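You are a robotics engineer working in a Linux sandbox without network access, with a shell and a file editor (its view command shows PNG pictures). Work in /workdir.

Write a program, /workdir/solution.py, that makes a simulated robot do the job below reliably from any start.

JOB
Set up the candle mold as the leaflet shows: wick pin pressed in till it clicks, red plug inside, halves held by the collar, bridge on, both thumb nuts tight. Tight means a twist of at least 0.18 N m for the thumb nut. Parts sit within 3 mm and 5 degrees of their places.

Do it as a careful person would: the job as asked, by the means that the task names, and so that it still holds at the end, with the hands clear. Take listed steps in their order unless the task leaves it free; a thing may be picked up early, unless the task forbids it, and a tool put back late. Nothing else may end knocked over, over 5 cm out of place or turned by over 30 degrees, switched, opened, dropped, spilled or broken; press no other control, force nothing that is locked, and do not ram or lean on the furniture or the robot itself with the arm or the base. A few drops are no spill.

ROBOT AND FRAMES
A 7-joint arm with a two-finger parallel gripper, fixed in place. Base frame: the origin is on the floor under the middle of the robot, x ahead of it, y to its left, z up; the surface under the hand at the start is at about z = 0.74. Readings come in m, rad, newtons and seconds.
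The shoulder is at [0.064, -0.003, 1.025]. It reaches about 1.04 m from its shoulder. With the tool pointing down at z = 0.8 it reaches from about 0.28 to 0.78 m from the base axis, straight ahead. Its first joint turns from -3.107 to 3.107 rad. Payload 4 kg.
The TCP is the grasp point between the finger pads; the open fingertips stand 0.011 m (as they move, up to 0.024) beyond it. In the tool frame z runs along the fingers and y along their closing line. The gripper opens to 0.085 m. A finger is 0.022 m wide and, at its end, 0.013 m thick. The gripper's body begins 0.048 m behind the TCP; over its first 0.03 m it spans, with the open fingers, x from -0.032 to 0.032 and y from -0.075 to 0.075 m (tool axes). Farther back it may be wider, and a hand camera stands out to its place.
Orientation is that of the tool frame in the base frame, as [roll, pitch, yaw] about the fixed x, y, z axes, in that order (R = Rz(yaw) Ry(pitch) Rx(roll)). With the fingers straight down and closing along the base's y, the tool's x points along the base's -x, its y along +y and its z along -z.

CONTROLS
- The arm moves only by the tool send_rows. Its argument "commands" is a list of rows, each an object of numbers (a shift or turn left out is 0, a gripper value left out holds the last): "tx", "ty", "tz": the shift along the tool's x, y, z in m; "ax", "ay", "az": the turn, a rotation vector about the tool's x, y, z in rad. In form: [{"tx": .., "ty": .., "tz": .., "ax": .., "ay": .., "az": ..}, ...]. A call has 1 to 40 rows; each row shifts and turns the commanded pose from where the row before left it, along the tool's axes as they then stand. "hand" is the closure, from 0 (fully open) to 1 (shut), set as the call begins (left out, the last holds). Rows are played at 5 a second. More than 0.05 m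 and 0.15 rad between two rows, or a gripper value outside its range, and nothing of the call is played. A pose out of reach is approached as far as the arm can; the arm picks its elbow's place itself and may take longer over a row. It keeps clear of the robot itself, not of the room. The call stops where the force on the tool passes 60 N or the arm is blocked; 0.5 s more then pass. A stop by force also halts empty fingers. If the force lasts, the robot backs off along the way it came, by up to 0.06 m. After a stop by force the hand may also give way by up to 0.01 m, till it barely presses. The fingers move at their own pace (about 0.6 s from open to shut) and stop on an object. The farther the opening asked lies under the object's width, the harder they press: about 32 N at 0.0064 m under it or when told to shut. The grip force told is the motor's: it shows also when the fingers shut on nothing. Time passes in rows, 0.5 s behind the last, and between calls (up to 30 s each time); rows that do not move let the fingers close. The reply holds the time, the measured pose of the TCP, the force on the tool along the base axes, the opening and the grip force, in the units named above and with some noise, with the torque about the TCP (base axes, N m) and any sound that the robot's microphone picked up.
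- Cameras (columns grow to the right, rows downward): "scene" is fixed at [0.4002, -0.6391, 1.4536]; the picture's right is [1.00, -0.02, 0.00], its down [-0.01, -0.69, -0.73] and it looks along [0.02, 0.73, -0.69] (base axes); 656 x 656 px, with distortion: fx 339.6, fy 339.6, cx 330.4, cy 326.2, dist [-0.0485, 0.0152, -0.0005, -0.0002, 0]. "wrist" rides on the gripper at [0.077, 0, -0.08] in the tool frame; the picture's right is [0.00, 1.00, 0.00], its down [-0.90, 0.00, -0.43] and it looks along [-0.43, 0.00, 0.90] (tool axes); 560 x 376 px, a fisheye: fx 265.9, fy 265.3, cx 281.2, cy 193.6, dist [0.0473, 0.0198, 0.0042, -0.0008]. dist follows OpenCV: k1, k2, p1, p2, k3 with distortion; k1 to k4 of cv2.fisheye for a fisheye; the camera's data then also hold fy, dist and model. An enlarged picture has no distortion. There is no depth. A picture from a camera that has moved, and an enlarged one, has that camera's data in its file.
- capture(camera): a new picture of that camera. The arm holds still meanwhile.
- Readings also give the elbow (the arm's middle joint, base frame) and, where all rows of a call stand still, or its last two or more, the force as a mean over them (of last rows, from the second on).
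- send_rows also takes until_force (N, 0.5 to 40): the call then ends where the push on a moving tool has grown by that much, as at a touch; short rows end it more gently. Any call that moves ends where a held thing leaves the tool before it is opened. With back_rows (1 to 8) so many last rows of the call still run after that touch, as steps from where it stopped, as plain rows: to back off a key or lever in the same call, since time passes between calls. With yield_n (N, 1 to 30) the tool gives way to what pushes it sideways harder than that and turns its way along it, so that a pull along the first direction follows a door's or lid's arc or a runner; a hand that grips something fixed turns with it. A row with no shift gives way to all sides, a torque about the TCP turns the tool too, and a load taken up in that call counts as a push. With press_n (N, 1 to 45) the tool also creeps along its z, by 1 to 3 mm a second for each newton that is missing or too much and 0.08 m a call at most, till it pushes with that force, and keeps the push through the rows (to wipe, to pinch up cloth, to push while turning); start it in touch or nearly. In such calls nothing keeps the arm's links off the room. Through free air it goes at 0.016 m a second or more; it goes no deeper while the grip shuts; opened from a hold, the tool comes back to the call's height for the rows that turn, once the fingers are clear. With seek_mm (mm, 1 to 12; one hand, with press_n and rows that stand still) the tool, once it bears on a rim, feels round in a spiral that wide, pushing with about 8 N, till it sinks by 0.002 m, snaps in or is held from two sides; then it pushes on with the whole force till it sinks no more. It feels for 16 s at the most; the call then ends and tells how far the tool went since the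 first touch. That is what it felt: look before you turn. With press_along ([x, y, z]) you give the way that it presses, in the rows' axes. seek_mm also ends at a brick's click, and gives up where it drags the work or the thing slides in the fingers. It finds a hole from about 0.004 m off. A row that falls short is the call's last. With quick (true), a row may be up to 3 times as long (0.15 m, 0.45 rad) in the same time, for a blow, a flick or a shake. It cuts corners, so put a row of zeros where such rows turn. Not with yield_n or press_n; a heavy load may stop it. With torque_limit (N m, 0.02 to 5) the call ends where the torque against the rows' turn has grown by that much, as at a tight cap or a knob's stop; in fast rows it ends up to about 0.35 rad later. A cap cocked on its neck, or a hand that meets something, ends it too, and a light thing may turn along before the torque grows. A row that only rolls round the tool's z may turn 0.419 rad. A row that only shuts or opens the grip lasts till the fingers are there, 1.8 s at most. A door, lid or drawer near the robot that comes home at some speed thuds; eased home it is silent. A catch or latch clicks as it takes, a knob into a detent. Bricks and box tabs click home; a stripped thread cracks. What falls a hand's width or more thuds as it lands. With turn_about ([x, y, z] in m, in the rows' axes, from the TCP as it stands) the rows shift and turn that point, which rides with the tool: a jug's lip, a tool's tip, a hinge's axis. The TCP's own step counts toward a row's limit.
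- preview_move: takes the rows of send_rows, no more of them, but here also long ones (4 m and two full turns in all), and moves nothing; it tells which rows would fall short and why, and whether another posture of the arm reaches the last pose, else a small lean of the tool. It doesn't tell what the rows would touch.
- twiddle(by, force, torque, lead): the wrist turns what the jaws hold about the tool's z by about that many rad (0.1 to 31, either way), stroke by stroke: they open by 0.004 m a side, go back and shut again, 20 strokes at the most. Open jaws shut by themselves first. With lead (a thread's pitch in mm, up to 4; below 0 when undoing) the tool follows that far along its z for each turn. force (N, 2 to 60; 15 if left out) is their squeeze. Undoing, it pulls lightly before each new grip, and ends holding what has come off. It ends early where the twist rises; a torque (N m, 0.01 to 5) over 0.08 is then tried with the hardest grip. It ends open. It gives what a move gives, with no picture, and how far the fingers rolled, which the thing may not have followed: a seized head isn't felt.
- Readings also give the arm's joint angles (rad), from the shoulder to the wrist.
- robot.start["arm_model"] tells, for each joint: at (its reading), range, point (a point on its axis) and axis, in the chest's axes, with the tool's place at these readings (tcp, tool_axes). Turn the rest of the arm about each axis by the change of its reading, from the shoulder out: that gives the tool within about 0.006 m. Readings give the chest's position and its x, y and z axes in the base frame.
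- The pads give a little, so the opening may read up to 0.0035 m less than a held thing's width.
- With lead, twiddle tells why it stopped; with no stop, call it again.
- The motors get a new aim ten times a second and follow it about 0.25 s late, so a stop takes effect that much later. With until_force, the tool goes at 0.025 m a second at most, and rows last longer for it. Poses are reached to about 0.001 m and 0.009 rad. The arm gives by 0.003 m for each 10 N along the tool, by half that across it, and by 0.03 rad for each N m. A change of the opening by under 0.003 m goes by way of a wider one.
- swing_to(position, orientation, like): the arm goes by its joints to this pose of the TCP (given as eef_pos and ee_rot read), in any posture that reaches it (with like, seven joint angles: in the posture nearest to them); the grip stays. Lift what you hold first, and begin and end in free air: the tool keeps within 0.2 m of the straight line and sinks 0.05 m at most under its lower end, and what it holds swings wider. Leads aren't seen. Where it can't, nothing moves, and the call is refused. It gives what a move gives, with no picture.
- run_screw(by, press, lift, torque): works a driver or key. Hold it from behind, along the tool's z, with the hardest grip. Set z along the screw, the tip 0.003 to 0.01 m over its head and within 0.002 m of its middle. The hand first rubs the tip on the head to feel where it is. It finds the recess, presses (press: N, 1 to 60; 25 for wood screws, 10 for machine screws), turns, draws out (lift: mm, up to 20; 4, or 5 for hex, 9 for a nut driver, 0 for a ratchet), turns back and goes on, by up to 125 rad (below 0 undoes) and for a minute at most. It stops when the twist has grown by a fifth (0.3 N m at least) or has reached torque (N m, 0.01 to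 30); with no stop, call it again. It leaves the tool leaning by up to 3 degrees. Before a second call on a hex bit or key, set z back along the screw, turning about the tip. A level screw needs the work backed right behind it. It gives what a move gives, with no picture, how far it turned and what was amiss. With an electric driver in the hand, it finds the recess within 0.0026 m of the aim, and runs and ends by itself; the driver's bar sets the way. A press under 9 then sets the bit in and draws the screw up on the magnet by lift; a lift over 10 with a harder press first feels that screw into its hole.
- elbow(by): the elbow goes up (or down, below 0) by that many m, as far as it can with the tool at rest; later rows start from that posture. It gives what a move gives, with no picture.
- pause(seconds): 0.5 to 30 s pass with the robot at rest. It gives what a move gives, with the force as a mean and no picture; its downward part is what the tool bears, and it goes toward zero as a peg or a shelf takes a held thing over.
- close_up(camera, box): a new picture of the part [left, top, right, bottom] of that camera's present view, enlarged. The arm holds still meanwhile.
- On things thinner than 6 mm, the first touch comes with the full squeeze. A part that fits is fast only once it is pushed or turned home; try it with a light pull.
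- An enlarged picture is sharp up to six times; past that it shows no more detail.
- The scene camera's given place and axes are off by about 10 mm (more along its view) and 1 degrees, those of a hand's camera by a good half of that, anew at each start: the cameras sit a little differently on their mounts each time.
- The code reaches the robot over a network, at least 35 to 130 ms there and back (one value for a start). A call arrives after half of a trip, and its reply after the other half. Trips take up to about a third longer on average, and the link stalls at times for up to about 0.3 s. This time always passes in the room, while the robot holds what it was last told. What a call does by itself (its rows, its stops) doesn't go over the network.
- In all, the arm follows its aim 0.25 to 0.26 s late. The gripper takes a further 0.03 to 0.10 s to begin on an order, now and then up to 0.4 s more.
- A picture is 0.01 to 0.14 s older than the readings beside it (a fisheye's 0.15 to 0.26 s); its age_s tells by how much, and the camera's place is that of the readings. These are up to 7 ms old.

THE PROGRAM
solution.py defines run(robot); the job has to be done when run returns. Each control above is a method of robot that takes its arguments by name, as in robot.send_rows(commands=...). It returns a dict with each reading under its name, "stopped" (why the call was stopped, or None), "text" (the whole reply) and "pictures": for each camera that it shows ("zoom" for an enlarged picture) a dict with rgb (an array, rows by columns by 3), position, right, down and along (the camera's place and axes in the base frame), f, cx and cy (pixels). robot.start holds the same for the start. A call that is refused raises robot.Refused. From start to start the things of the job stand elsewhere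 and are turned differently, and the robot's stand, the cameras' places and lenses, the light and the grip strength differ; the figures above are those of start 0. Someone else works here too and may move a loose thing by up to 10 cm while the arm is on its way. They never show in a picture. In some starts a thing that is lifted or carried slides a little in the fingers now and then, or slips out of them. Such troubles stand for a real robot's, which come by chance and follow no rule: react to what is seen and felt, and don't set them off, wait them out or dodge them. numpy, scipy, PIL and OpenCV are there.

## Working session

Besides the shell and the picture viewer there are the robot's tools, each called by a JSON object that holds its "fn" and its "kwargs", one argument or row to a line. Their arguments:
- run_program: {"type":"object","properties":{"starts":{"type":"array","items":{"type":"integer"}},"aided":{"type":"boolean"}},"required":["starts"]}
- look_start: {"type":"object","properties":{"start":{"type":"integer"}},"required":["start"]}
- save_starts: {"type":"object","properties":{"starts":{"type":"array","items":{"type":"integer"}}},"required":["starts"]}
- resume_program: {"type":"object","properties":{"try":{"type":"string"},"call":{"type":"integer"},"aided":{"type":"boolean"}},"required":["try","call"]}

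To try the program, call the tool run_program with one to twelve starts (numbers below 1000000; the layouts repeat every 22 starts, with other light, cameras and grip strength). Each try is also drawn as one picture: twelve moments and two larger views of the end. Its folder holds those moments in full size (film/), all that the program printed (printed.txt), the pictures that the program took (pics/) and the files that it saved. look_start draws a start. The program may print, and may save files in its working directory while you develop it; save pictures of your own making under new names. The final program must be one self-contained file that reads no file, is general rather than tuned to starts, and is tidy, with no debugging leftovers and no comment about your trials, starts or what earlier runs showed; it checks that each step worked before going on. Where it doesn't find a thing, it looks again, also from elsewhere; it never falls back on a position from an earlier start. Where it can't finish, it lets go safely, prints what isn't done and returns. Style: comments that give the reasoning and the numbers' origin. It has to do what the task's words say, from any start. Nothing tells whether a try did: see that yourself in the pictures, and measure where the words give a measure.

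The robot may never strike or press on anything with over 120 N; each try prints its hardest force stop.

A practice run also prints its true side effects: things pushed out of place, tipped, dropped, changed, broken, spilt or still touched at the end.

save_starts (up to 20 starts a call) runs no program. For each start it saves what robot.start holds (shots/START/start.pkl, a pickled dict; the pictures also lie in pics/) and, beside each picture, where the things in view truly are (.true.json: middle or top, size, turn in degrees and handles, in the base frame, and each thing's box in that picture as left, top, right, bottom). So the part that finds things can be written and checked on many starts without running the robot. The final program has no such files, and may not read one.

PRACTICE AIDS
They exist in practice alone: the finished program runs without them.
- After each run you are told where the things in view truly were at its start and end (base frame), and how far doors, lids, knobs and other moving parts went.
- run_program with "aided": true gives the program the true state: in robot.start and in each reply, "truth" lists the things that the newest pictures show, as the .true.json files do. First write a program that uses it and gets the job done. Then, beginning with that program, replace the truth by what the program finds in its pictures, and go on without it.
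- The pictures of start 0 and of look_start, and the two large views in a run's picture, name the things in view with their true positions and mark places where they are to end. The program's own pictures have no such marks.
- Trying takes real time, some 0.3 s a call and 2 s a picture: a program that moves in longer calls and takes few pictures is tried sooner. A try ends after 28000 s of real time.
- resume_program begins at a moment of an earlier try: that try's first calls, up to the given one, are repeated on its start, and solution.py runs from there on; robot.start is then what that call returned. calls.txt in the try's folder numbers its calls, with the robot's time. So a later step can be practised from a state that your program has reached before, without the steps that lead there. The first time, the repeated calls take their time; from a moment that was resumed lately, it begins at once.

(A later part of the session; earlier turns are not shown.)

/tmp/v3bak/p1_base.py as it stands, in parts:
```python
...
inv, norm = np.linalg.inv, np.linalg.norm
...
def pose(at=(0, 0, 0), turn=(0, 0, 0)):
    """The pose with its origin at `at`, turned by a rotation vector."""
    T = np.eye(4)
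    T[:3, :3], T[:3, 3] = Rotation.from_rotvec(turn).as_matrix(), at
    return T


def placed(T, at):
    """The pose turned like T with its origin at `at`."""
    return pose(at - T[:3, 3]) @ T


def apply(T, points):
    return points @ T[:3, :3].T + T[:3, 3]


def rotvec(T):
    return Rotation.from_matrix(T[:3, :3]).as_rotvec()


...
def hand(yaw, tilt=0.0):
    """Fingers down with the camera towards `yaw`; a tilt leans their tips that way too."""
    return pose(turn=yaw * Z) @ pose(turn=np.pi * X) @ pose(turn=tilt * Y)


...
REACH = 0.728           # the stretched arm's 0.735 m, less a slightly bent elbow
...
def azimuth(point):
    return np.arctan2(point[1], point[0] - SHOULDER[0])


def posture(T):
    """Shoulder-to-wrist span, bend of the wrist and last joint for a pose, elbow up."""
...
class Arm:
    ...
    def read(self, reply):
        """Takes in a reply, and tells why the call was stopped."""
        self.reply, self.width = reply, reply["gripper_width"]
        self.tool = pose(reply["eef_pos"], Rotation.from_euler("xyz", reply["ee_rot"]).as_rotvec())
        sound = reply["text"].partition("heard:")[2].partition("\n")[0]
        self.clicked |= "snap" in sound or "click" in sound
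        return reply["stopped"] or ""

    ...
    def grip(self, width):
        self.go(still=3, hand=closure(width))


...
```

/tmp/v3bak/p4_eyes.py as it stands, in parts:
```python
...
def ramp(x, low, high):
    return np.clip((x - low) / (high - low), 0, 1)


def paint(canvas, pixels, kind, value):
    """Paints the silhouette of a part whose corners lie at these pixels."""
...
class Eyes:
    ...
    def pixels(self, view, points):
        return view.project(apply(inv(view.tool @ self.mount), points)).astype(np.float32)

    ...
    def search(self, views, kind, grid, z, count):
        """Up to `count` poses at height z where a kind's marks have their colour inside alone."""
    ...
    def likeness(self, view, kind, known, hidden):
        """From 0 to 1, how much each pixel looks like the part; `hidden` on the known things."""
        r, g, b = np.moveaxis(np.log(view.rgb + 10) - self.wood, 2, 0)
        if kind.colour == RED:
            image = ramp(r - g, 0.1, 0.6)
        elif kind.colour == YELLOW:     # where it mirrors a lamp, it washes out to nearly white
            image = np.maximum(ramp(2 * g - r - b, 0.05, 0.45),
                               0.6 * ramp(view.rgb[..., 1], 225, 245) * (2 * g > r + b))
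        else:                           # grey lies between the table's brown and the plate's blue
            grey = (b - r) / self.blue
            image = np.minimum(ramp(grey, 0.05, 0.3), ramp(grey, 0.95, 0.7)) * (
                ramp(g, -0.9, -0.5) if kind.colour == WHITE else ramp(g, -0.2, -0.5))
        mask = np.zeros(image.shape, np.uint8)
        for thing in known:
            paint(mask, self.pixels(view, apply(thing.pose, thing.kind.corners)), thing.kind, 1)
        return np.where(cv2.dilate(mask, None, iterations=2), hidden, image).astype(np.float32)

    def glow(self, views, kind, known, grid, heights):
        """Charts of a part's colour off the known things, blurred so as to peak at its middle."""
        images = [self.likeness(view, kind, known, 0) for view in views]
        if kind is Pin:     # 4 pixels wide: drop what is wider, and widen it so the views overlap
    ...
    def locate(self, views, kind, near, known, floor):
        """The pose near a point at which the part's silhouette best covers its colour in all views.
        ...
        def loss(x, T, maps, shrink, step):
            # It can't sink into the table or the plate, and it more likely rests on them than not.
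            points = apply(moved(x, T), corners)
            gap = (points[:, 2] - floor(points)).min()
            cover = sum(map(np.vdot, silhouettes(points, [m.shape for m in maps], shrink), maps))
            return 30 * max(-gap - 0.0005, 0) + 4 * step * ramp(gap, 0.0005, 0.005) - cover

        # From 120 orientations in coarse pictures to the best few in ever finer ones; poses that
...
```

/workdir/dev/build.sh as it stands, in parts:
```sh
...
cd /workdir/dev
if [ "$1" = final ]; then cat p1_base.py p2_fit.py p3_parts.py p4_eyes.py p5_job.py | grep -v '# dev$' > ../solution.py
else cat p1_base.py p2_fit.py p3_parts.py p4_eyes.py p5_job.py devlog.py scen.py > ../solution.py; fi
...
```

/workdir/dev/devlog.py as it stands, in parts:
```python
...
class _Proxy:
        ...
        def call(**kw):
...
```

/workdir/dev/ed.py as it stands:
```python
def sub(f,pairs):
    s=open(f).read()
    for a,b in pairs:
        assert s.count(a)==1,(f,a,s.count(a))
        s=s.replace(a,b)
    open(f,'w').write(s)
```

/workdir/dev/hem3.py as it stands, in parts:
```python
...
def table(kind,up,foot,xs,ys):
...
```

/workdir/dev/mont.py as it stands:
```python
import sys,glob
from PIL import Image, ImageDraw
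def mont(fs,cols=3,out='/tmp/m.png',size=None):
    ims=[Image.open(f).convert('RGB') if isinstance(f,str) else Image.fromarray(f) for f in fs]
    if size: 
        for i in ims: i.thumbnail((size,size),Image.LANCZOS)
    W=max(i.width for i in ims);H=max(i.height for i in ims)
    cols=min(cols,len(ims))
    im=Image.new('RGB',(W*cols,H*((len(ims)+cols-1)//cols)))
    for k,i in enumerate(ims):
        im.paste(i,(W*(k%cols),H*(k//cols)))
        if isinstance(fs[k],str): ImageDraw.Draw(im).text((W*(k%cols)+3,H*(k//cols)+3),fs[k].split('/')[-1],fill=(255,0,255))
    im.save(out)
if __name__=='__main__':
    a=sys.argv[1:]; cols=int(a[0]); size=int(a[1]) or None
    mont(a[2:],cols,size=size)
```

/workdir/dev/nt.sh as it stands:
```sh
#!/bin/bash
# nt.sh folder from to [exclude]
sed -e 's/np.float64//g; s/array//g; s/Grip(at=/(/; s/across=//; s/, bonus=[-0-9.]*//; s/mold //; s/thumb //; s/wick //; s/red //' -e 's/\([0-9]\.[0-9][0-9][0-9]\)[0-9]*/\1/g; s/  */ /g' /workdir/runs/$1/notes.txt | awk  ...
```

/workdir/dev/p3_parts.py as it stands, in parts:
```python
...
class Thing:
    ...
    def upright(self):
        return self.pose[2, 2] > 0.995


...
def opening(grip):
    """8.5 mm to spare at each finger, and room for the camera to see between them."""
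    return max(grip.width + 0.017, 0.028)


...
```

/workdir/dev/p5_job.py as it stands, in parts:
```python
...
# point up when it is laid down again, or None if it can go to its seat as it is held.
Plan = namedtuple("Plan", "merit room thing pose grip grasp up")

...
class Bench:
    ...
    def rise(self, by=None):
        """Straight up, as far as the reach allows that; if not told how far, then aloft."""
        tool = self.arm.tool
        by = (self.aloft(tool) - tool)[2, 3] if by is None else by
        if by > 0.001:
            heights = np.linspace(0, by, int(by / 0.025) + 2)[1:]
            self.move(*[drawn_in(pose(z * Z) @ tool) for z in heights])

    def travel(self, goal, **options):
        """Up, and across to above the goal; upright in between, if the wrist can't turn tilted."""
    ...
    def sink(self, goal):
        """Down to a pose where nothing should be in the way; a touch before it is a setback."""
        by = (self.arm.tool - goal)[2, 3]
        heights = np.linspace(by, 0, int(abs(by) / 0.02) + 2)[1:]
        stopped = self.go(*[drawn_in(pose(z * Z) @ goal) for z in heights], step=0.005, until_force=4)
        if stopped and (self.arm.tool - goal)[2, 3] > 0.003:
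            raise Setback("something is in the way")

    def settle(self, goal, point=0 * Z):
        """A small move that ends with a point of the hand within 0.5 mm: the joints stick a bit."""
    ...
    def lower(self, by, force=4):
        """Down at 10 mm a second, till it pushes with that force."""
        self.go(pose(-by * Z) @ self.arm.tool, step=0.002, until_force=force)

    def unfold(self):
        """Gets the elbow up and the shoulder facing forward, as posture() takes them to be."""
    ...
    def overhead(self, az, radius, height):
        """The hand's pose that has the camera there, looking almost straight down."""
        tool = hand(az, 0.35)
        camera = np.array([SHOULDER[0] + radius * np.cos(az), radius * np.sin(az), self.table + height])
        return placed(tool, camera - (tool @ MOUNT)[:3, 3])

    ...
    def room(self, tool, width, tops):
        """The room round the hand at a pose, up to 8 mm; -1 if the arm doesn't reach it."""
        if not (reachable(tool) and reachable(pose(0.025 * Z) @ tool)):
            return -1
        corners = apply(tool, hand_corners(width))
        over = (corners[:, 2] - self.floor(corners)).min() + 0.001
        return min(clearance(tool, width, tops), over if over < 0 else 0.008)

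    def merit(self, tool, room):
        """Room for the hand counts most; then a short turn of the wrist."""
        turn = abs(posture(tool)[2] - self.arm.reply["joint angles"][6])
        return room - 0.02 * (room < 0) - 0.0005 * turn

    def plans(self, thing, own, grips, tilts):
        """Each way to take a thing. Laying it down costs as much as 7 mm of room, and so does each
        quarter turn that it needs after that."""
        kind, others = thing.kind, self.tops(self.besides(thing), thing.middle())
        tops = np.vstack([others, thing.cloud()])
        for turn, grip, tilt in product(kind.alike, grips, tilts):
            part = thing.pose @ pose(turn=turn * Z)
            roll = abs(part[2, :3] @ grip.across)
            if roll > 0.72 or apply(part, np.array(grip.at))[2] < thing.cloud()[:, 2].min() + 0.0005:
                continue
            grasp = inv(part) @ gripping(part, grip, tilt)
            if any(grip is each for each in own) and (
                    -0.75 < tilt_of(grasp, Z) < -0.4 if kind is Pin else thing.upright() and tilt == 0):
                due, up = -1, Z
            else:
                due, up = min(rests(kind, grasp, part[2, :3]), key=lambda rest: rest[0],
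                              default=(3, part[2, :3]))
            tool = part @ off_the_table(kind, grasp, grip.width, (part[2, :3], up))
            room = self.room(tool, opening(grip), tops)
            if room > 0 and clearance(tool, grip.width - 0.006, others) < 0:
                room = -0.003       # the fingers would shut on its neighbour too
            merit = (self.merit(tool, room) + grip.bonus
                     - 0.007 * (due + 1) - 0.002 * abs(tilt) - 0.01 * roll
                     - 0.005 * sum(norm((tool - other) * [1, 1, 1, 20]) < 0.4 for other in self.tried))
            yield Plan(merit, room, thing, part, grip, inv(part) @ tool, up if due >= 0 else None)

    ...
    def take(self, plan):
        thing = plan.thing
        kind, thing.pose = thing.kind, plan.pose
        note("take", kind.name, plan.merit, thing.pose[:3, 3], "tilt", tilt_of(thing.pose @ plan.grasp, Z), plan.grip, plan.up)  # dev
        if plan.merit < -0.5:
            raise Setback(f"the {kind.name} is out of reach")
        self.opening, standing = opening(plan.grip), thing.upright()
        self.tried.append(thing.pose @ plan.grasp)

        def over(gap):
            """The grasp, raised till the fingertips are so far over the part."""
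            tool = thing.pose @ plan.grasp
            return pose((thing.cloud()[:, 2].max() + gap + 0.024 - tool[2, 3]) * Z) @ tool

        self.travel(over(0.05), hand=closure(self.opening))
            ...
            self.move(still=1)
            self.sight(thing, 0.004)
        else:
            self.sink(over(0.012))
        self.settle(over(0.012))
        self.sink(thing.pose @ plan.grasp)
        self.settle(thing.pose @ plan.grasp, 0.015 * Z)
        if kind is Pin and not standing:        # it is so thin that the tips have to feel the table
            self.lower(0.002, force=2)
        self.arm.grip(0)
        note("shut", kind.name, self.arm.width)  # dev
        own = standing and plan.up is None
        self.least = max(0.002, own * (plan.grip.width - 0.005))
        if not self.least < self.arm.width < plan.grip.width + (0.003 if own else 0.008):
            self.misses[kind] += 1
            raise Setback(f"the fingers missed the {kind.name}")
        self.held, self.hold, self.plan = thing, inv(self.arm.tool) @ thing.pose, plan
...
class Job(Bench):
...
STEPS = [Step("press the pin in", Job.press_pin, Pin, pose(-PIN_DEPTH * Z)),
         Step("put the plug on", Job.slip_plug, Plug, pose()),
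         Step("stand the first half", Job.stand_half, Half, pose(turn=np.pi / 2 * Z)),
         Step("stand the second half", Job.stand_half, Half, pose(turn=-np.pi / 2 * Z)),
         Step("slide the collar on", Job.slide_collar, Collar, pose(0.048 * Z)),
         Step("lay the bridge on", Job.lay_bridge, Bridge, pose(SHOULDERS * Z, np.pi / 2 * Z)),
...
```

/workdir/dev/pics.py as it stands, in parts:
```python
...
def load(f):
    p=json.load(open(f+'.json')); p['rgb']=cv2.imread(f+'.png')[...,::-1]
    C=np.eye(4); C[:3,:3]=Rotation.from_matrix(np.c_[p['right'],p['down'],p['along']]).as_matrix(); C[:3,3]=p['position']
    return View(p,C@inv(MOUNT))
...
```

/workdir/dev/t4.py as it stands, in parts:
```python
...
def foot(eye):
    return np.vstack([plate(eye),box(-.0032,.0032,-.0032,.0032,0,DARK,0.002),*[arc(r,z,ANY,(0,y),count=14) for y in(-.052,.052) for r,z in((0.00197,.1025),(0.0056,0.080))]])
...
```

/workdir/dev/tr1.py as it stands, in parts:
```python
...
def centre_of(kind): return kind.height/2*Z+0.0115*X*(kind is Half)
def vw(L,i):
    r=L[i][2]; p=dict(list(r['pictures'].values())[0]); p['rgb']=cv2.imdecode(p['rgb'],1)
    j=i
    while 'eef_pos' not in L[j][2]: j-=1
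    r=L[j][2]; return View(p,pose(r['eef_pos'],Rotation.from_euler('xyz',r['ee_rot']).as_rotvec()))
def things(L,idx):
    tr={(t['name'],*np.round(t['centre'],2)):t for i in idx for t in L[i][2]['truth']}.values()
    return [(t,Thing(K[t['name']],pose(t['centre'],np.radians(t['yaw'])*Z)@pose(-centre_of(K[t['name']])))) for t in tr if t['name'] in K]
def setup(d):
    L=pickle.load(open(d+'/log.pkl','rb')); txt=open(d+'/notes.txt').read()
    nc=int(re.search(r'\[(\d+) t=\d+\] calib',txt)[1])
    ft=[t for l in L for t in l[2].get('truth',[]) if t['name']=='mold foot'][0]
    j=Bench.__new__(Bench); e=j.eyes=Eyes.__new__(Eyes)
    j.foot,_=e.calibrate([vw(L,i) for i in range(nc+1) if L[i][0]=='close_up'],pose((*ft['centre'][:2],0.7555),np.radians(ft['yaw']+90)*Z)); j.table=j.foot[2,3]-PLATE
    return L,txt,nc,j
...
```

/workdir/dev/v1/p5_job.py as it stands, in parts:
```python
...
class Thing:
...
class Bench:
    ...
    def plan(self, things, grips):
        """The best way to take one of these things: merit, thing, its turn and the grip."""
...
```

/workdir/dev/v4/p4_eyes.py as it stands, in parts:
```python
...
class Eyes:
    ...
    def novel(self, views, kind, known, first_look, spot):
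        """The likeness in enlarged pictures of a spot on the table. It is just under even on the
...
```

```bash
cd /workdir; dev/nt.sh 033_start118 314 326 xx; python3 - <<'E'
import pickle,numpy as np
np.set_printoptions(precision=4,suppress=True,linewidth=200)
L=pickle.load(open('runs/033_start118/log.pkl','rb'))
for i in list(range(316,326))+list(range(368,376)):
    n,kw,r=L[i]
    if 'eef_pos' in r: print(i,n,len(kw.get('commands',[])),np.array(r['eef_pos']),np.array(r['ee_rot']),r['gripper_width'],r['ft_force'],r['stopped'] and r['stopped'][:60])
    for t in r.get('truth') or []:
        if t['name']=='mold plug' and r['pictures']: print('     plug',t['centre'],t.get('tilt'))
L=pickle.load(open('runs/033_start120/log.pkl','rb'))
for i in range(148,202):
    n,kw,r=L[i]
    if 'eef_pos' in r and 162<=i<=170: print(i,n,len(kw.get('commands',[])),np.array(r['eef_pos']),np.array(r['ee_rot']),r['gripper_width'],r['ft_force'],r['stopped'] and r['stopped'][:60])
    for t in r.get('truth') or []:
        if t['name']=='wick pin' and r['pictures']: print(i,r.get('t'),'     pin',t['centre'],t.get('tilt'),t.get('yaw'))
E
```

```text
[316 t=759] edged plug 0.527 0.999 | err [0.1 0.1 2.3] tilt 1.8/0
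[316 t=759] views plug [0.62 0.04 0.75]
[316 t=759] located plug 0.902 1.140 [0.01 0.03 1. ] | err [0.1 0.1 2.3] tilt 1.8/0
[316 t=759] take plug -0.024 [0.62 0.04 0.74] tilt 0.000 ((0, 0, 0.015), ([0., 1., 0.]), width=0.037) None
[318 t=781] sight plug 0.971 [ 0.64 -0.62 0. ] | err [ 0.5 -0.7 2.3] tilt 0.0/0
[322 t=789] sight plug 1.000 [-0.12 0.45 0. ] | err [ 0.4 -0.3 2.3] tilt 0.0/0
[324 t=792] setback put the plug on something is in the way
     plug [0.617, 0.044, 0.749] 0
317 send_rows 13 [0.6174 0.0438 0.9034] [3.136 0.    1.234] 0.0537 [0.2, 0.8, -0.1] None
     plug [0.617, 0.044, 0.749] 0
319 send_rows 3 [0.6174 0.0441 0.9044] [3.136 0.    1.236] 0.0537 [-0.5, -0.8, 0.6] None
320 send_rows 24 [0.6168 0.0431 0.797 ] [-3.136 -0.002  1.225] 0.0537 [0.0, -0.1, 0.4] None
321 send_rows 1 [0.6168 0.0432 0.7971] [-3.136 -0.002  1.225] 0.0537 [-0.3, -0.1, 0.2] None
     plug [0.617, 0.044, 0.749] 0
323 send_rows 2 [0.6176 0.044  0.796 ] [-3.136 -0.002  1.234] 0.0537 [-0.2, -0.1, -1.0] None
324 send_rows 6 [0.6175 0.0434 0.7781] [3.14  0.    1.234] 0.054 [0.1, -0.7, 1.3] stopped in row 6: the force on the tool changed by as much a
325 send_rows 3 [0.6175 0.0434 0.7782] [3.138 0.    1.234] 0.0535 [0.2, 0.6, -0.5] None
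368 send_rows 7 [0.6175 0.043  0.9038] [-3.138  0.     2.063] 0.0546 [0.0, -0.7, -0.4] None
     plug [0.617, 0.044, 0.749] 0
370 send_rows 3 [0.6167 0.0435 0.9042] [-3.138  0.002  2.063] 0.0546 [-0.6, -0.6, -0.4] None
371 send_rows 24 [0.6164 0.0453 0.7962] [ 3.138 -0.002  2.063] 0.0546 [0.5, 0.5, 0.5] None
372 send_rows 1 [0.6165 0.0453 0.7965] [ 3.136 -0.002  2.063] 0.0546 [0.0, -1.0, 0.1] None
     plug [0.617, 0.044, 0.749] 0
374 send_rows 2 [0.6178 0.044  0.7959] [-3.138  0.002  2.054] 0.0546 [0.8, -0.4, -0.9] None
375 send_rows 6 [0.6174 0.0433 0.7763] [ 3.138 -0.002  2.063] 0.0546 [-0.5, -0.2, 0.9] stopped in row 6: the force on the tool changed by as much a
154 None      pin [0.47, -0.025, 0.743] 90 180.0
156 None      pin [0.47, -0.025, 0.743] 90 180.0
158 None      pin [0.47, -0.025, 0.743] 90 180.0
160 None      pin [0.47, -0.025, 0.743] 90 180.0
162 None      pin [0.47, -0.025, 0.743] 90 180.0
163 send_rows 9 [ 0.4723 -0.0287  0.9024] [-3.065 -0.002  1.569] 0.0291 [0.0, -0.1, -0.3] None
164 send_rows 28 [ 0.4707 -0.0268  0.7818] [-3.072  0.003  1.562] 0.0291 [-0.2, -0.5, -0.1] None
165 send_rows 2 [ 0.4711 -0.0282  0.7818] [-3.065 -0.002  1.571] 0.0291 [0.0, -0.4, -0.5] None
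166 send_rows 4 [ 0.472  -0.0282  0.7652] [-3.072  0.003  1.562] 0.0291 [-0.1, 0.0, -0.5] None
167 send_rows 2 [ 0.4714 -0.0275  0.7654] [-3.072  0.003  1.562] 0.0291 [0.9, -0.2, -0.7] None
168 send_rows 2 [ 0.4716 -0.0276  0.7653] [-3.072  0.003  1.562] 0.0291 [0.3, -1.2, -0.3] stopped in row 2: the force on the tool changed by as much a
169 send_rows 3 [ 0.4715 -0.0276  0.7653] [-3.072  0.003  1.562] 0.0001 [0.3, -1.1, 0.0] None
170 send_rows 3 [ 0.4716 -0.0273  0.7656] [-3.069  0.     1.567] 0.0281 [0.2, 0.2, -0.9] None
175 None      pin [0.56, -0.013, 0.743] 90 -4.0
177 None      pin [0.56, -0.013, 0.743] 90 -4.0
179 None      pin [0.56, -0.013, 0.743] 90 -4.0
181 None      pin [0.56, -0.013, 0.743] 90 -4.0
183 None      pin [0.56, -0.013, 0.743] 90 -4.0
185 None      pin [0.56, -0.013, 0.743] 90 -4.0
187 None      pin [0.56, -0.013, 0.743] 90 -4.0
189 None      pin [0.56, -0.013, 0.743] 90 -4.0
191 None      pin [0.56, -0.013, 0.743] 90 -4.0
193 None      pin [0.56, -0.013, 0.743] 90 -4.0
195 None      pin [0.56, -0.013, 0.743] 90 -4.0
197 None      pin [0.56, -0.013, 0.743] 90 -4.0
199 None      pin [0.56, -0.013, 0.743] 90 -4.0
201 None      pin [0.56, -0.013, 0.743] 90 -4.0
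```

```bash
cd /workdir; ls runs/033_start118 | grep -E "n3(1|2)"; python3 dev/mont.py 3 420 runs/033_start118/n316_edged.jpg runs/033_start118/n31[89]_sight.jpg runs/033_start118/n32?_sight.jpg runs/033_start119/n656_located.jpg runs/033_start119/n646_located.jpg runs/033_start120/n769_located.jpg
```

```text
n316_edged.jpg
n316_located.jpg
n318_sight.jpg
n322_sight.jpg
```

View /tmp/m.png

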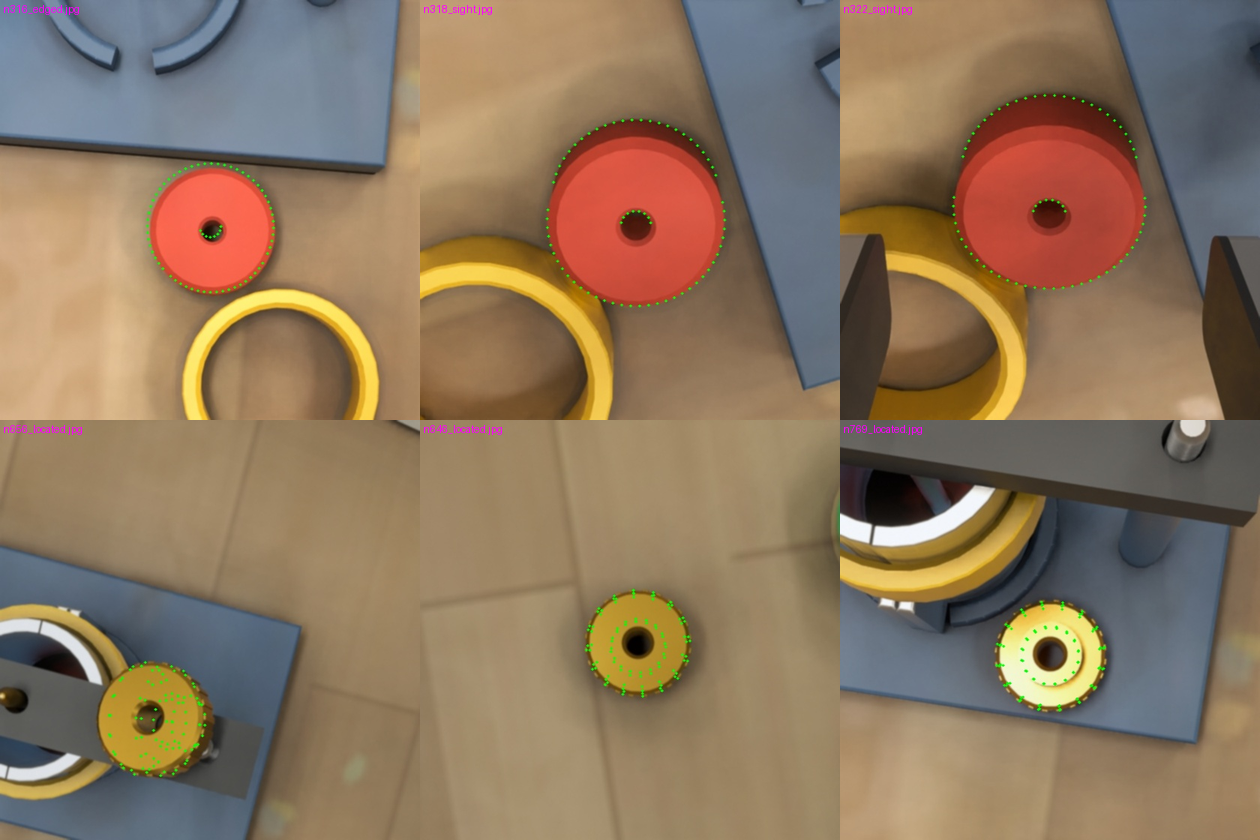

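```bash
cd /workdir/dev; python3 - <<'E'
from ed import sub
sub('p5_job.py',[
("""Plan = namedtuple("Plan", "merit room thing pose grip grasp up")""","""Plan = namedtuple("Plan", "merit room opening thing pose grip grasp up")"""),
("""            room = self.room(tool, opening(grip), tops)
""","""            for width in (opening(grip), grip.width + 0.006):       # 3 mm a side will do at a pinch
                if (room := self.room(tool, width, tops)) > 0:
                    break
"""),
("""            yield Plan(merit, room, thing, part""","""            yield Plan(merit, room, width, thing, part"""),
("""self.opening, standing = opening(plan.grip), thing.upright()""","""self.opening, standing = plan.opening, thing.upright()"""),
("""self.lower(0.002, force=2)""","""self.lower(0.006, force=2)"""),
])
E
cat > hem4.py <<'E'
import sys
src=open('hem3.py').read(); exec(src[:src.index("xs=[")])
if len(args)>1:
    def reachable(T):
        span,bend,roll=posture(T); return 0.27<span<REACH and float(args[1])<bend<2 and abs(roll)<2.85
t0=time.time(); table(Nut,-Z,eval(args[0]),[-.040,-.033,-.026,-.020],[-.025,-.033,-.041,-.05,.033,.041]); print(time.time()-t0)
E
(OMP_NUM_THREADS=1 python3 hem4.py '(.64,.12)' 0.05 > /tmp/h1.txt 2>&1 &); OMP_NUM_THREADS=1 python3 hem4.py '(.64,.12)'; sleep 40; cat /tmp/h1.txt
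```

```text
thumb nut [-0. -0. -1.] (0.64, 0.12)
         -40     -33     -26     -20
 -25  -5  /3  -8 /XX       .       .
 -33  -4  /3  -7 /XX  -7 /XX       .
 -41   0      -3  /1  -8 /XX  -9 /XX
 -50   0      -5  /3  -7 /-0       .
  33   3       1      -4 /-2       .
  41   3       2      -2  /0  -6 /XX
192.97091150283813
thumb nut [-0. -0. -1.] (0.64, 0.12)
         -40     -33     -26     -20
 -25   4      -8 /-1       .       .
 -33   3       0      -7 /-2       .
 -41   0       1      -8  /1  -9 /XX
 -50   0       2      -7  /4       .
  33   3       1      -4 /-2       .
  41   3       2      -2  /0  -6 /XX
179.77535891532898
```

```bash
cd /workdir/dev; cp ../solution.py /tmp/keep.py; cat p1_base.py p2_fit.py p3_parts.py p4_eyes.py p5_job.py | grep -v '# dev$' > ../solution.py; cat >> ../solution.py <<'E'

def run(robot):
    np.set_printoptions(precision=2,suppress=True,linewidth=200)
    job=Job(robot); job.unfold(); job.table=0.74; rng=np.random.default_rng(int(abs(robot.start['joint angles'][0])*1000)); n=0
    while n<9:
        yaw=rng.uniform(-np.pi,np.pi); tilt=rng.choice([-.6,-.4,-.3,.3,.4,.6,.8]); at=np.array([rng.uniform(.5,.62),rng.uniform(-.1,.3),.9])
        T=placed(hand(yaw,tilt),at); span,bend,roll=posture(T)
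        if not(-.3<bend<.3 and abs(roll)<2.85 and span>.27): continue
        n+=1; out='bend %.2f roll %.2f tilt %.1f yaw %.1f'%(bend,roll,tilt,yaw-azimuth(at))
        try:
            job.travel(pose(.08*Z)@T); job.sink(T); job.settle(T)
            out+=' err %.1f %.3f J %s'%(norm((job.arm.tool-T)[:3,3])*1e3,norm(rotvec(inv(T)@job.arm.tool)),np.array(job.arm.reply['joint angles']))
        except Setback as s: out+=' SETBACK %s %s'%(s,np.array(job.arm.reply['joint angles']))
        try:
            job.rise(.08); job.travel(job.overhead(.25,.5,.42)); out+=' home %s'%np.array(job.arm.reply['joint angles'])
        except Setback as s: out+=' SETBACK2 %s %s'%(s,np.array(job.arm.reply['joint angles']))
        print(out)
        job.unfold()
E
```

```text
(no output)
```

{"fn": "run_program", "kwargs": {
  "starts": [0,1,2],
  "aided": true
}}

```text
start 0: the program ran to its end; ended at 165 s after 67 calls; force stops 0; side effects: none; picture: runs/034_start0/film.png
truly, at the start (base frame, m): mold plug middle [0.532, 0.199, 0.749], turned 171.0 degrees; mold half middle [0.62, 0.33, 0.78], turned -43.0 degrees; mold half middle [0.497, 0.281, 0.78], turned 31.0 degrees; mold collar middle [0.571, 0.121, 0.749], turned 116.0 degrees; wick bridge middle [0.693, -0.018, 0.746], turned 78.0 degrees; wick pin middle [0.759, 0.406, 0.804], turned 180.0 degrees; thumb nut middle [0.641, -0.162, 0.748], turned -24.0 degrees; thumb nut middle [0.61, -0.051, 0.748], turned -170.0 degrees
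truly, at the end (base frame, m): mold plug middle [0.532, 0.199, 0.749], turned 171.0 degrees; mold half middle [0.62, 0.33, 0.78], turned -43.0 degrees; mold half middle [0.497, 0.281, 0.78], turned 31.0 degrees; mold collar middle [0.571, 0.121, 0.749], turned 116.0 degrees; wick bridge middle [0.693, -0.018, 0.746], turned 78.0 degrees; wick pin middle [0.759, 0.406, 0.804], turned 180.0 degrees; thumb nut middle [0.641, -0.162, 0.748], turned -24.0 degrees; thumb nut middle [0.61, -0.051, 0.748], turned -170.0 degrees; mold foot middle [0.69, 0.17, 0.799], turned -90.0 degrees
bend 0.26 roll -1.86 tilt 0.6 yaw -0.3 err 0.7 0.003 J [ 0.94  0.39  0.59  2.22  0.72  0.05 -1.15] home [ 0.26  0.12  0.01  1.76  0.    0.92 -0.  ]
bend 0.28 roll 1.97 tilt 0.6 yaw 0.3 err 0.5 0.004 J [-0.79  0.41 -0.68  2.26 -0.86  0.01  1.34] home [ 0.22  0.11 -0.03  1.76  0.    0.92  0.  ]
bend 0.11 roll -2.02 tilt -0.6 yaw -3.0 err 0.6 0.004 J [ 0.05  0.44  0.06  2.04 -1.1   0.13 -1.92] home [ 0.22  0.13 -0.03  1.74  0.    0.94  0.  ]
bend 0.17 roll -1.91 tilt -0.6 yaw -3.0 err 0.5 0.004 J [ 0.28  0.47 -0.    2.   -1.03  0.17 -1.9 ] home [ 0.23  0.12 -0.01  1.75 -0.    0.92  0.01]
bend 0.24 roll -2.11 tilt -0.6 yaw -2.9 err 0.3 0.006 J [ 0.4   0.54  0.09  1.86 -0.94  0.28 -1.98] home [ 0.24  0.11 -0.02  1.76  0.01  0.91 -0.01]
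bend 0.19 roll 1.53 tilt 0.6 yaw 0.2 err 0.3 0.004 J [ 0.03  0.46 -0.38  2.08 -0.31  0.06  0.63] home [ 0.25  0.12 -0.    1.75  0.01  0.93 -0.01]
bend -0.16 roll -2.01 tilt 0.6 yaw -0.2 err 0.6 0.007 J [ 0.71  0.34  0.49  2.28  0.49 -0.03 -0.75] home [ 0.2   0.12 -0.05  1.75  0.01  0.92  0.  ]
bend 0.19 roll 1.71 tilt -0.6 yaw -3.4 err 0.4 0.009 J [ 0.44  0.46 -0.26  2.03  1.3   0.31  1.62] home [ 0.18  0.12 -0.07  1.76  0.01  0.92 -0.01]
bend -0.02 roll -2.34 tilt 0.6 yaw -0.0 err 0.5 0.004 J [-0.1   0.37  0.03  2.19 -0.06 -0.01  0.03] home [ 0.17  0.12 -0.09  1.76  0.01  0.92 -0.01]

start 1: the program ran to its end; ended at 187 s after 68 calls; force stops 0; side effects: none; picture: runs/034_start1/film.png
truly, at the start (base frame, m): mold plug middle [0.542, 0.461, 0.749], turned 135.0 degrees; mold half middle [0.761, 0.403, 0.78], turned -132.0 degrees; mold half middle [0.497, 0.255, 0.78], turned -11.0 degrees; mold collar middle [0.574, 0.155, 0.749], turned -100.0 degrees; wick bridge middle [0.732, 0.043, 0.746], turned -55.0 degrees; wick pin middle [0.709, 0.556, 0.804], turned 180.0 degrees; thumb nut middle [0.583, 0.062, 0.748], turned 91.0 degrees; thumb nut middle [0.641, 0.011, 0.748], turned 124.0 degrees; clay wheel bead middle [0.58, -0.085, 0.748], turned -70.0 degrees; clay bowl bead middle [0.67, -0.085, 0.751], turned -70.0 degrees; clay ball bead middle [0.58, -0.17, 0.755], turned -70.0 degrees; mold foot middle [0.64, 0.32, 0.799], turned -90.0 degrees; clay barrel bead middle [0.66, -0.17, 0.749], turned -70.0 degrees; clay bird middle [0.735, -0.13, 0.763], turned -90.0 degrees
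truly, at the end (base frame, m): mold plug middle [0.542, 0.461, 0.749], turned 135.0 degrees; mold half middle [0.761, 0.403, 0.78], turned -132.0 degrees; mold half middle [0.497, 0.255, 0.78], turned -11.0 degrees; mold collar middle [0.574, 0.155, 0.749], turned -100.0 degrees; wick bridge middle [0.732, 0.043, 0.746], turned -55.0 degrees; wick pin middle [0.709, 0.556, 0.804], turned 180.0 degrees; thumb nut middle [0.583, 0.062, 0.748], turned 91.0 degrees; thumb nut middle [0.641, 0.011, 0.748], turned 124.0 degrees; clay wheel bead middle [0.58, -0.085, 0.748], turned -70.0 degrees; mold foot middle [0.64, 0.32, 0.799], turned -90.0 degrees; clay bowl bead middle [0.67, -0.085, 0.751], turned -70.0 degrees; clay ball bead middle [0.58, -0.17, 0.755], turned -70.0 degrees; clay barrel bead middle [0.66, -0.17, 0.749], turned -70.0 degrees; clay bird middle [0.735, -0.13, 0.763], turned -90.0 degrees
bend 0.20 roll -1.81 tilt 0.6 yaw -0.2 err 0.3 0.006 J [ 0.31  0.38  0.46  2.2   0.86  0.03 -1.19] home [-0.12  0.13 -0.43  1.76  0.09  0.91 -0.09]
bend 0.21 roll 1.35 tilt -0.6 yaw 2.9 err 0.7 0.005 J [-0.31  0.43 -0.53  2.18  1.58  0.43  1.29] home [-0.14  0.14 -0.44  1.74  0.08  0.93 -0.08]
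bend 0.15 roll -1.69 tilt -0.6 yaw -3.0 err 0.6 0.008 J [-0.05  0.44 -0.27  2.08 -0.67  0.05 -2.23] home [-0.14  0.14 -0.45  1.74  0.1   0.93 -0.09]
bend 0.30 roll -1.28 tilt -0.6 yaw -2.8 err 0.2 0.005 J [-0.36  0.41 -0.48  2.19 -1.03  0.12 -1.61] home [-0.12  0.14 -0.42  1.74  0.09  0.93 -0.08]
bend 0.22 roll 1.92 tilt -0.6 yaw -3.4 err 0.9 0.006 J [-0.05  0.61 -0.67  1.92  1.43  0.56  1.58] home [-0.13  0.14 -0.43  1.74  0.08  0.93 -0.07]
bend 0.28 roll 1.72 tilt -0.6 yaw -3.4 err 0.5 0.005 J [ 0.13  0.6  -0.71  1.95  1.46  0.63  1.46] home [-0.11  0.14 -0.4   1.74  0.08  0.93 -0.07]
bend -0.06 roll -2.06 tilt 0.6 yaw -0.1 err 0.2 0.006 J [ 0.49  0.35  0.19  2.21  0.61 -0.02 -0.7 ] home [-0.17  0.14 -0.48  1.75  0.1   0.92 -0.1 ]
bend 0.28 roll -1.31 tilt -0.6 yaw -2.8 err 0.8 0.007 J [-0.51  0.41 -0.44  2.18 -1.18  0.1  -1.51] home [-0.08  0.14 -0.38  1.74  0.08  0.93 -0.07]
bend -0.06 roll 1.75 tilt 0.6 yaw 0.1 err 0.7 0.008 J [-0.21  0.39 -0.17  2.17  0.07 -0.01  0.04] home [-0.16  0.13 -0.47  1.75  0.1   0.93 -0.09]

start 2: the program ran to its end; ended at 160 s after 63 calls; force stops 0; side effects: none; picture: runs/034_start2/film.png
truly, at the start (base frame, m): mold plug middle [0.519, 0.32, 0.749], turned 5.0 degrees; mold half middle [0.767, 0.276, 0.78], turned 7.0 degrees; mold half middle [0.496, 0.427, 0.78], turned 174.0 degrees; mold collar middle [0.521, 0.144, 0.749], turned -87.0 degrees; wick bridge middle [0.74, 0.087, 0.746], turned 160.0 degrees; wick pin middle [0.709, 0.456, 0.804], turned 180.0 degrees; thumb nut middle [0.54, 0.003, 0.748], turned -38.0 degrees; thumb nut middle [0.62, -0.027, 0.748], turned -89.0 degrees; mold foot middle [0.64, 0.22, 0.799], turned -90.0 degrees
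truly, at the end (base frame, m): mold plug middle [0.519, 0.32, 0.749], turned 5.0 degrees; mold half middle [0.767, 0.276, 0.78], turned 7.0 degrees; mold half middle [0.496, 0.427, 0.78], turned 174.0 degrees; mold collar middle [0.521, 0.144, 0.749], turned -87.0 degrees; wick bridge middle [0.74, 0.087, 0.746], turned 160.0 degrees; wick pin middle [0.709, 0.456, 0.804], turned 180.0 degrees; thumb nut middle [0.54, 0.003, 0.748], turned -38.0 degrees; thumb nut middle [0.62, -0.027, 0.748], turned -89.0 degrees; mold foot middle [0.64, 0.22, 0.799], turned -90.0 degrees; clay wheel bead middle [0.58, -0.185, 0.748], turned -70.0 degrees
bend 0.17 roll -1.32 tilt 0.6 yaw -0.2 err 0.5 0.004 J [ 0.71  0.46  0.29  2.04  0.24  0.08 -0.49] home [ 0.35  0.11  0.12  1.77 -0.02  0.91  0.02]
bend -0.07 roll 1.36 tilt -0.6 yaw -3.2 err 0.8 0.006 J [ 0.65  0.37  0.26  2.19  0.99 -0.03  2.03] home [ 0.32  0.12  0.09  1.76 -0.02  0.92  0.03]
bend 0.12 roll -1.33 tilt 0.6 yaw -0.1 err 0.9 0.002 J [ 0.65  0.43  0.24  2.08  0.26  0.05 -0.45] home [ 0.28  0.12  0.05  1.76 -0.02  0.92  0.03]
bend 0.12 roll -1.68 tilt -0.6 yaw 3.3 err 0.5 0.004 J [-0.02  0.41  0.28  2.11 -1.42  0.24 -1.57] home [ 0.3   0.11  0.05  1.76  0.    0.91 -0.01]
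bend -0.09 roll 2.33 tilt 0.6 yaw 0.1 err 0.5 0.002 J [-0.32  0.34 -0.29  2.27 -0.48 -0.07  0.61] home [ 0.3   0.11  0.06  1.77 -0.01  0.91  0.01]
bend -0.07 roll -0.51 tilt -0.6 yaw -3.1 err 0.7 0.007 J [-0.41  0.38 -0.54  2.27 -1.13 -0.18 -1.92] home [ 0.47  0.11  0.24  1.76 -0.03  0.92  0.03]
bend 0.02 roll -2.00 tilt -0.6 yaw 3.2 err 0.4 0.009 J [ 0.29  0.41  0.44  2.15 -1.55  0.19 -1.6 ] home [ 0.47  0.11  0.24  1.76 -0.04  0.92  0.03]
bend -0.24 roll -1.96 tilt 0.6 yaw -0.3 err 0.6 0.006 J [ 0.81  0.36  0.62  2.28  0.46  0.   -0.84] home [ 0.54  0.11  0.33  1.77 -0.06  0.92  0.06]
bend 0.28 roll -1.80 tilt 0.6 yaw -0.3 err 0.5 0.001 J [ 0.88  0.41  0.6   2.18  0.37  0.06 -0.82] home [ 0.43  0.11  0.21  1.76 -0.04  0.92  0.04]
```

```bash
cd /workdir/dev; cat tr1.py; cat lh2.py
```

```text
import sys,re,pickle,glob,time
import numpy as np
np.set_printoptions(precision=3,suppress=True,linewidth=200)
TR=[]
def note(*a):
    if a[0]=='traces': TR.append(a[2:])
for f in('p1_base','p2_fit','p3_parts','p4_eyes','p5_job'): exec(open(f+'.py').read())
K={'mold plug':Plug,'mold half':Half,'mold collar':Collar,'wick bridge':Bridge,'thumb nut':Nut,'wick pin':Pin}
KN={k.name:k for k in K.values()}
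def centre_of(kind): return kind.height/2*Z+0.0115*X*(kind is Half)
def vw(L,i):
    r=L[i][2]; p=dict(list(r['pictures'].values())[0]); p['rgb']=cv2.imdecode(p['rgb'],1)
    j=i
    while 'eef_pos' not in L[j][2]: j-=1
    r=L[j][2]; return View(p,pose(r['eef_pos'],Rotation.from_euler('xyz',r['ee_rot']).as_rotvec()))
def things(L,idx):
    tr={(t['name'],*np.round(t['centre'],2)):t for i in idx for t in L[i][2]['truth']}.values()
    return [(t,Thing(K[t['name']],pose(t['centre'],np.radians(t['yaw'])*Z)@pose(-centre_of(K[t['name']])))) for t in tr if t['name'] in K]
def setup(d):
    L=pickle.load(open(d+'/log.pkl','rb')); txt=open(d+'/notes.txt').read()
    nc=int(re.search(r'\[(\d+) t=\d+\] calib',txt)[1])
    ft=[t for l in L for t in l[2].get('truth',[]) if t['name']=='mold foot'][0]
    j=Bench.__new__(Bench); e=j.eyes=Eyes.__new__(Eyes)
    j.foot,_=e.calibrate([vw(L,i) for i in range(nc+1) if L[i][0]=='close_up'],pose((*ft['centre'][:2],0.7555),np.radians(ft['yaw']+90)*Z)); j.table=j.foot[2,3]-PLATE
    return L,txt,nc,j
if __name__=='__main__':
  for d in sys.argv[1:]:
    d='/workdir/runs/'+d; L,txt,nc,j=setup(d)
    caps=[i for i in range(nc,len(L)) if L[i][0]=='capture']
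    j.first_look=([vw(L,i) for i in caps[:6]],[Thing(Foot,j.foot)]+[t for _,t in things(L,caps[:6])])
    seen=set()
    for m in re.finditer(r'\[(\d+) t=\d+\] traces ([a-z ]+) [\[\d]',txt):
        idx=[i for i in caps if i<=int(m[1])][-6:]; kind=KN[m[2]]
        if idx[0] in seen: continue
        seen.add(idx[0])
        th=things(L,idx); fallen=[t for t,x in th if x.kind is kind and (t['tilt']>4 or kind.height<.05)]
        known=[Thing(Foot,j.foot)]+[x for t,x in th if not any(t is f for f in fallen)]
        lost=[i for i in range(idx[0]) if 'eef_pos' in L[i][2] and L[i][2]['gripper_width']<.002]
        j.unsure={kind:np.array(L[lost[-1]][2]['eef_pos'])} if lost else {}
        j.last_look=[vw(L,i) for i in idx]; TR.clear(); t0=time.time(); P=list(j.traces(kind,known))
        print(d[-7:],m[1],kind.name,' '.join('%.3f%s'%(s,'*' if any(norm(p[:2]-f['centre'][:2])<.05 for f in fallen) else '') for (s,_),p in zip(TR,P)),'n=%d'%len(fallen),'%.1fs'%(time.time()-t0),flush=True)
# edge refinement of located flat parts, from notes.pkl
from tr1 import *
NM={v.name:k for k,v in K.items()}
for d in sys.argv[1:]:
    d='/workdir/runs/'+d; L,txt,nc,j=setup(d); N=pickle.load(open(d+'/notes.pkl','rb'))
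    for n,a,T,tool,mount in N:
        if a[0]=='located' and a[1]!='wick pin' and T[2,2]>.7:
            idx=[]; i=n; kind=KN[a[1]]
            while len(idx)<5 and L[i][0] in('close_up','send_rows') and n-i<12:
                if L[i][0]=='close_up': idx.append(i)
                i-=1
            views=[vw(L,i) for i in idx]; tr=[t for i in idx for t in L[i][2]['truth'] if t['name']==NM[a[1]]]
            middle = apply(T, kind.height / 2 * Z)
            flat = placed(upending(T[:3, 2]) @ T, np.r_[middle[:2], j.floor(middle[None])]); out=[]
            for g in (T,flat):
                F,s=j.eyes.measure(views,kind.outline,g,[0.002]*3+[0.05]*3,0.004,kind.height/2)
                e=min([(apply(F,centre_of(kind))-t['centre'],t['tilt']) for t in tr],key=lambda q:norm(q[0])) if tr else (np.ones(3),0)
                out.append('| %.2f %s %.1f/%d'%(s,(e[0]*1e3).round(1),np.degrees(np.arccos(F[2,2])),e[1]))
            print(n,a[1],'c %.2f t %.0f'%(a[2],np.degrees(np.arccos(T[2,2]))),*out,flush=True)
```

```bash
cd /workdir/dev; python3 - <<'E'
from ed import sub
sub('p4_eyes.py',[
("""            return 30 * max(-gap - 0.0005, 0) + 4 * step * ramp(gap, 0.0005, 0.005) - cover
""","""            return 30 * max(-gap - 0.0005, 0) + (0.02 + 4 * step) * ramp(gap, 0.0005, 0.005) - cover
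"""),
("""        mask = np.zeros(image.shape, np.uint8)
        for thing in known:
            paint(mask, self.pixels(view, apply(thing.pose, thing.kind.corners)), thing.kind, 1)
        return np.where(cv2.dilate(mask, None, iterations=2), hidden, image).astype(np.float32)
""","""        mask = np.zeros(image.shape, np.uint8)
        for thing in known:
            # A nut may lie on the bridge as well as behind it, and shows against its dark.
            shows = kind is Nut and thing.kind is Bridge
            paint(mask, self.pixels(view, apply(thing.pose, thing.kind.corners)), thing.kind, 2 - shows)
        mask = cv2.dilate(mask, None, iterations=2)
        return np.choose(mask, [image, np.maximum(image, hidden), hidden]).astype(np.float32)
""")])
sub('p1_base.py',[
('''def reachable(T):
    """Within reach, the wrist bent clear of its flip, the joints short of their stops."""
    span, bend, roll = posture(T)
    return 0.27 < span < REACH and 0.3 < bend < 2.0 and abs(roll) < 2.85
''','''def reachable(T, least_bend=0.3):
    """Within reach, the wrist bent clear of its flip, the joints short of their stops."""
    span, bend, roll = posture(T)
    return 0.27 < span < REACH and least_bend < bend < 2.0 and abs(roll) < 2.85
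''')])
sub('p5_job.py',[
("""        if not (reachable(tool) and reachable(pose(0.025 * Z) @ tool)):
            return -1
""","""        if not all(reachable(pose(z * Z) @ tool, least_bend=-0.25) for z in (0, 0.025)):
            return -1
"""),
('''        """Room for the hand counts most; then a short turn of the wrist."""
        turn = abs(posture(tool)[2] - self.arm.reply["joint angles"][6])
        return room - 0.02 * (room < 0) - 0.0005 * turn
''','''        """Room for the hand counts most; then a bent wrist, as a straight one makes the elbow swing
        out; then a short turn."""
        _, bend, roll = posture(tool)
        turn = abs(roll - self.arm.reply["joint angles"][6])
        return room - 0.02 * (room < 0) - 0.006 * (bend < 0.3) - 0.0005 * turn
''')])
E
cat > lo1.py <<'E'
# relocate nuts offline: lo1.py run call...
from tr1 import *
d='/workdir/runs/'+sys.argv[1]; L,txt,nc,j=setup(d); N=pickle.load(open(d+'/notes.pkl','rb'))
caps=[i for i in range(nc,len(L)) if L[i][0]=='capture']
first=([vw(L,i) for i in caps[:8]],[Thing(Foot,j.foot)]+[t for _,t in things(L,caps[:8])])
built=[Thing(Foot,j.foot)]+[Thing(s.kind,j.foot@s.seat) for s in STEPS[:6]]
for n,a,T,tool,mount in N:
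    if a[0]=='located' and a[1]=='thumb nut' and (n in map(int,sys.argv[2:]) or len(sys.argv)==2 and a[2]>.4):
        idx=[]; i=n
        while len(idx)<5 and L[i][0] in('close_up','send_rows') and n-i<13:
            if L[i][0]=='close_up': idx.append(i)
            i-=1
        views=[vw(L,i) for i in idx]; tr=[t for i in idx for t in L[i][2]['truth'] if t['name']=='thumb nut']
        near=np.array(re.search(r'\[%d t=\d+\] views thumb nut \[(.*?)\]'%n,txt)[1].split(),float)
        im=j.eyes.novel(views,Nut,built,first,np.r_[near[:2],j.table]); F,c=j.eyes.locate(views,im,Nut,near,j.floor)
        e=min([(apply(F,centre_of(Nut))-t['centre'],t['tilt']) for t in tr],key=lambda q:norm(q[0]))
        print(n,'was c %.2f t %.0f'%(a[2],np.degrees(np.arccos(T[2,2]))),'now %.2f %s %.1f/%d'%(c,(e[0]*1e3).round(1),np.degrees(np.arccos(F[2,2])),e[1]),flush=True)
E
(OMP_NUM_THREADS=1 python3 lo1.py 033_start120 809 769 759 821 861 > /tmp/l1.txt 2>&1 &); OMP_NUM_THREADS=1 python3 lo1.py 033_start119 646 656 746 844 960 980 735; cat /tmp/l1.txt
```

```text
646 was c 0.80 t 167 now 0.80 [-0.2 -0.2 -0.2] 3.4/0
656 was c 0.23 t 51 now 0.62 [-0.2 -0.1 -0.7] 12.5/17
735 was c 0.80 t 1 now 0.80 [ 0.4  0.2 -0.2] 3.2/0
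746 was c 0.22 t 50 now 0.61 [-0.2  0.  -0.6] 11.6/17
844 was c 0.22 t 51 now 0.61 [-0.3  0.  -0.8] 13.4/17
960 was c 0.22 t 51 now 0.60 [-0.4  0.4 -0.8] 7.8/16
980 was c 0.27 t 37 now 0.65 [ 0.1 -0.4 -1.3] 16.6/16
759 was c 0.78 t 0 now 0.78 [ 0.5 -0.1  0.5] 2.9/0
769 was c 0.73 t 178 now 0.72 [-0.3 -0.1  1.2] 177.0/180
809 was c 0.78 t 173 now 0.78 [ 0.3 -0.1  0.3] 1.3/0
821 was c 0.73 t 178 now 0.72 [-0.3 -0.1  1. ] 177.2/180
861 was c 0.82 t 0 now 0.81 [ 0.4 -0.1  0.5] 3.3/0
```

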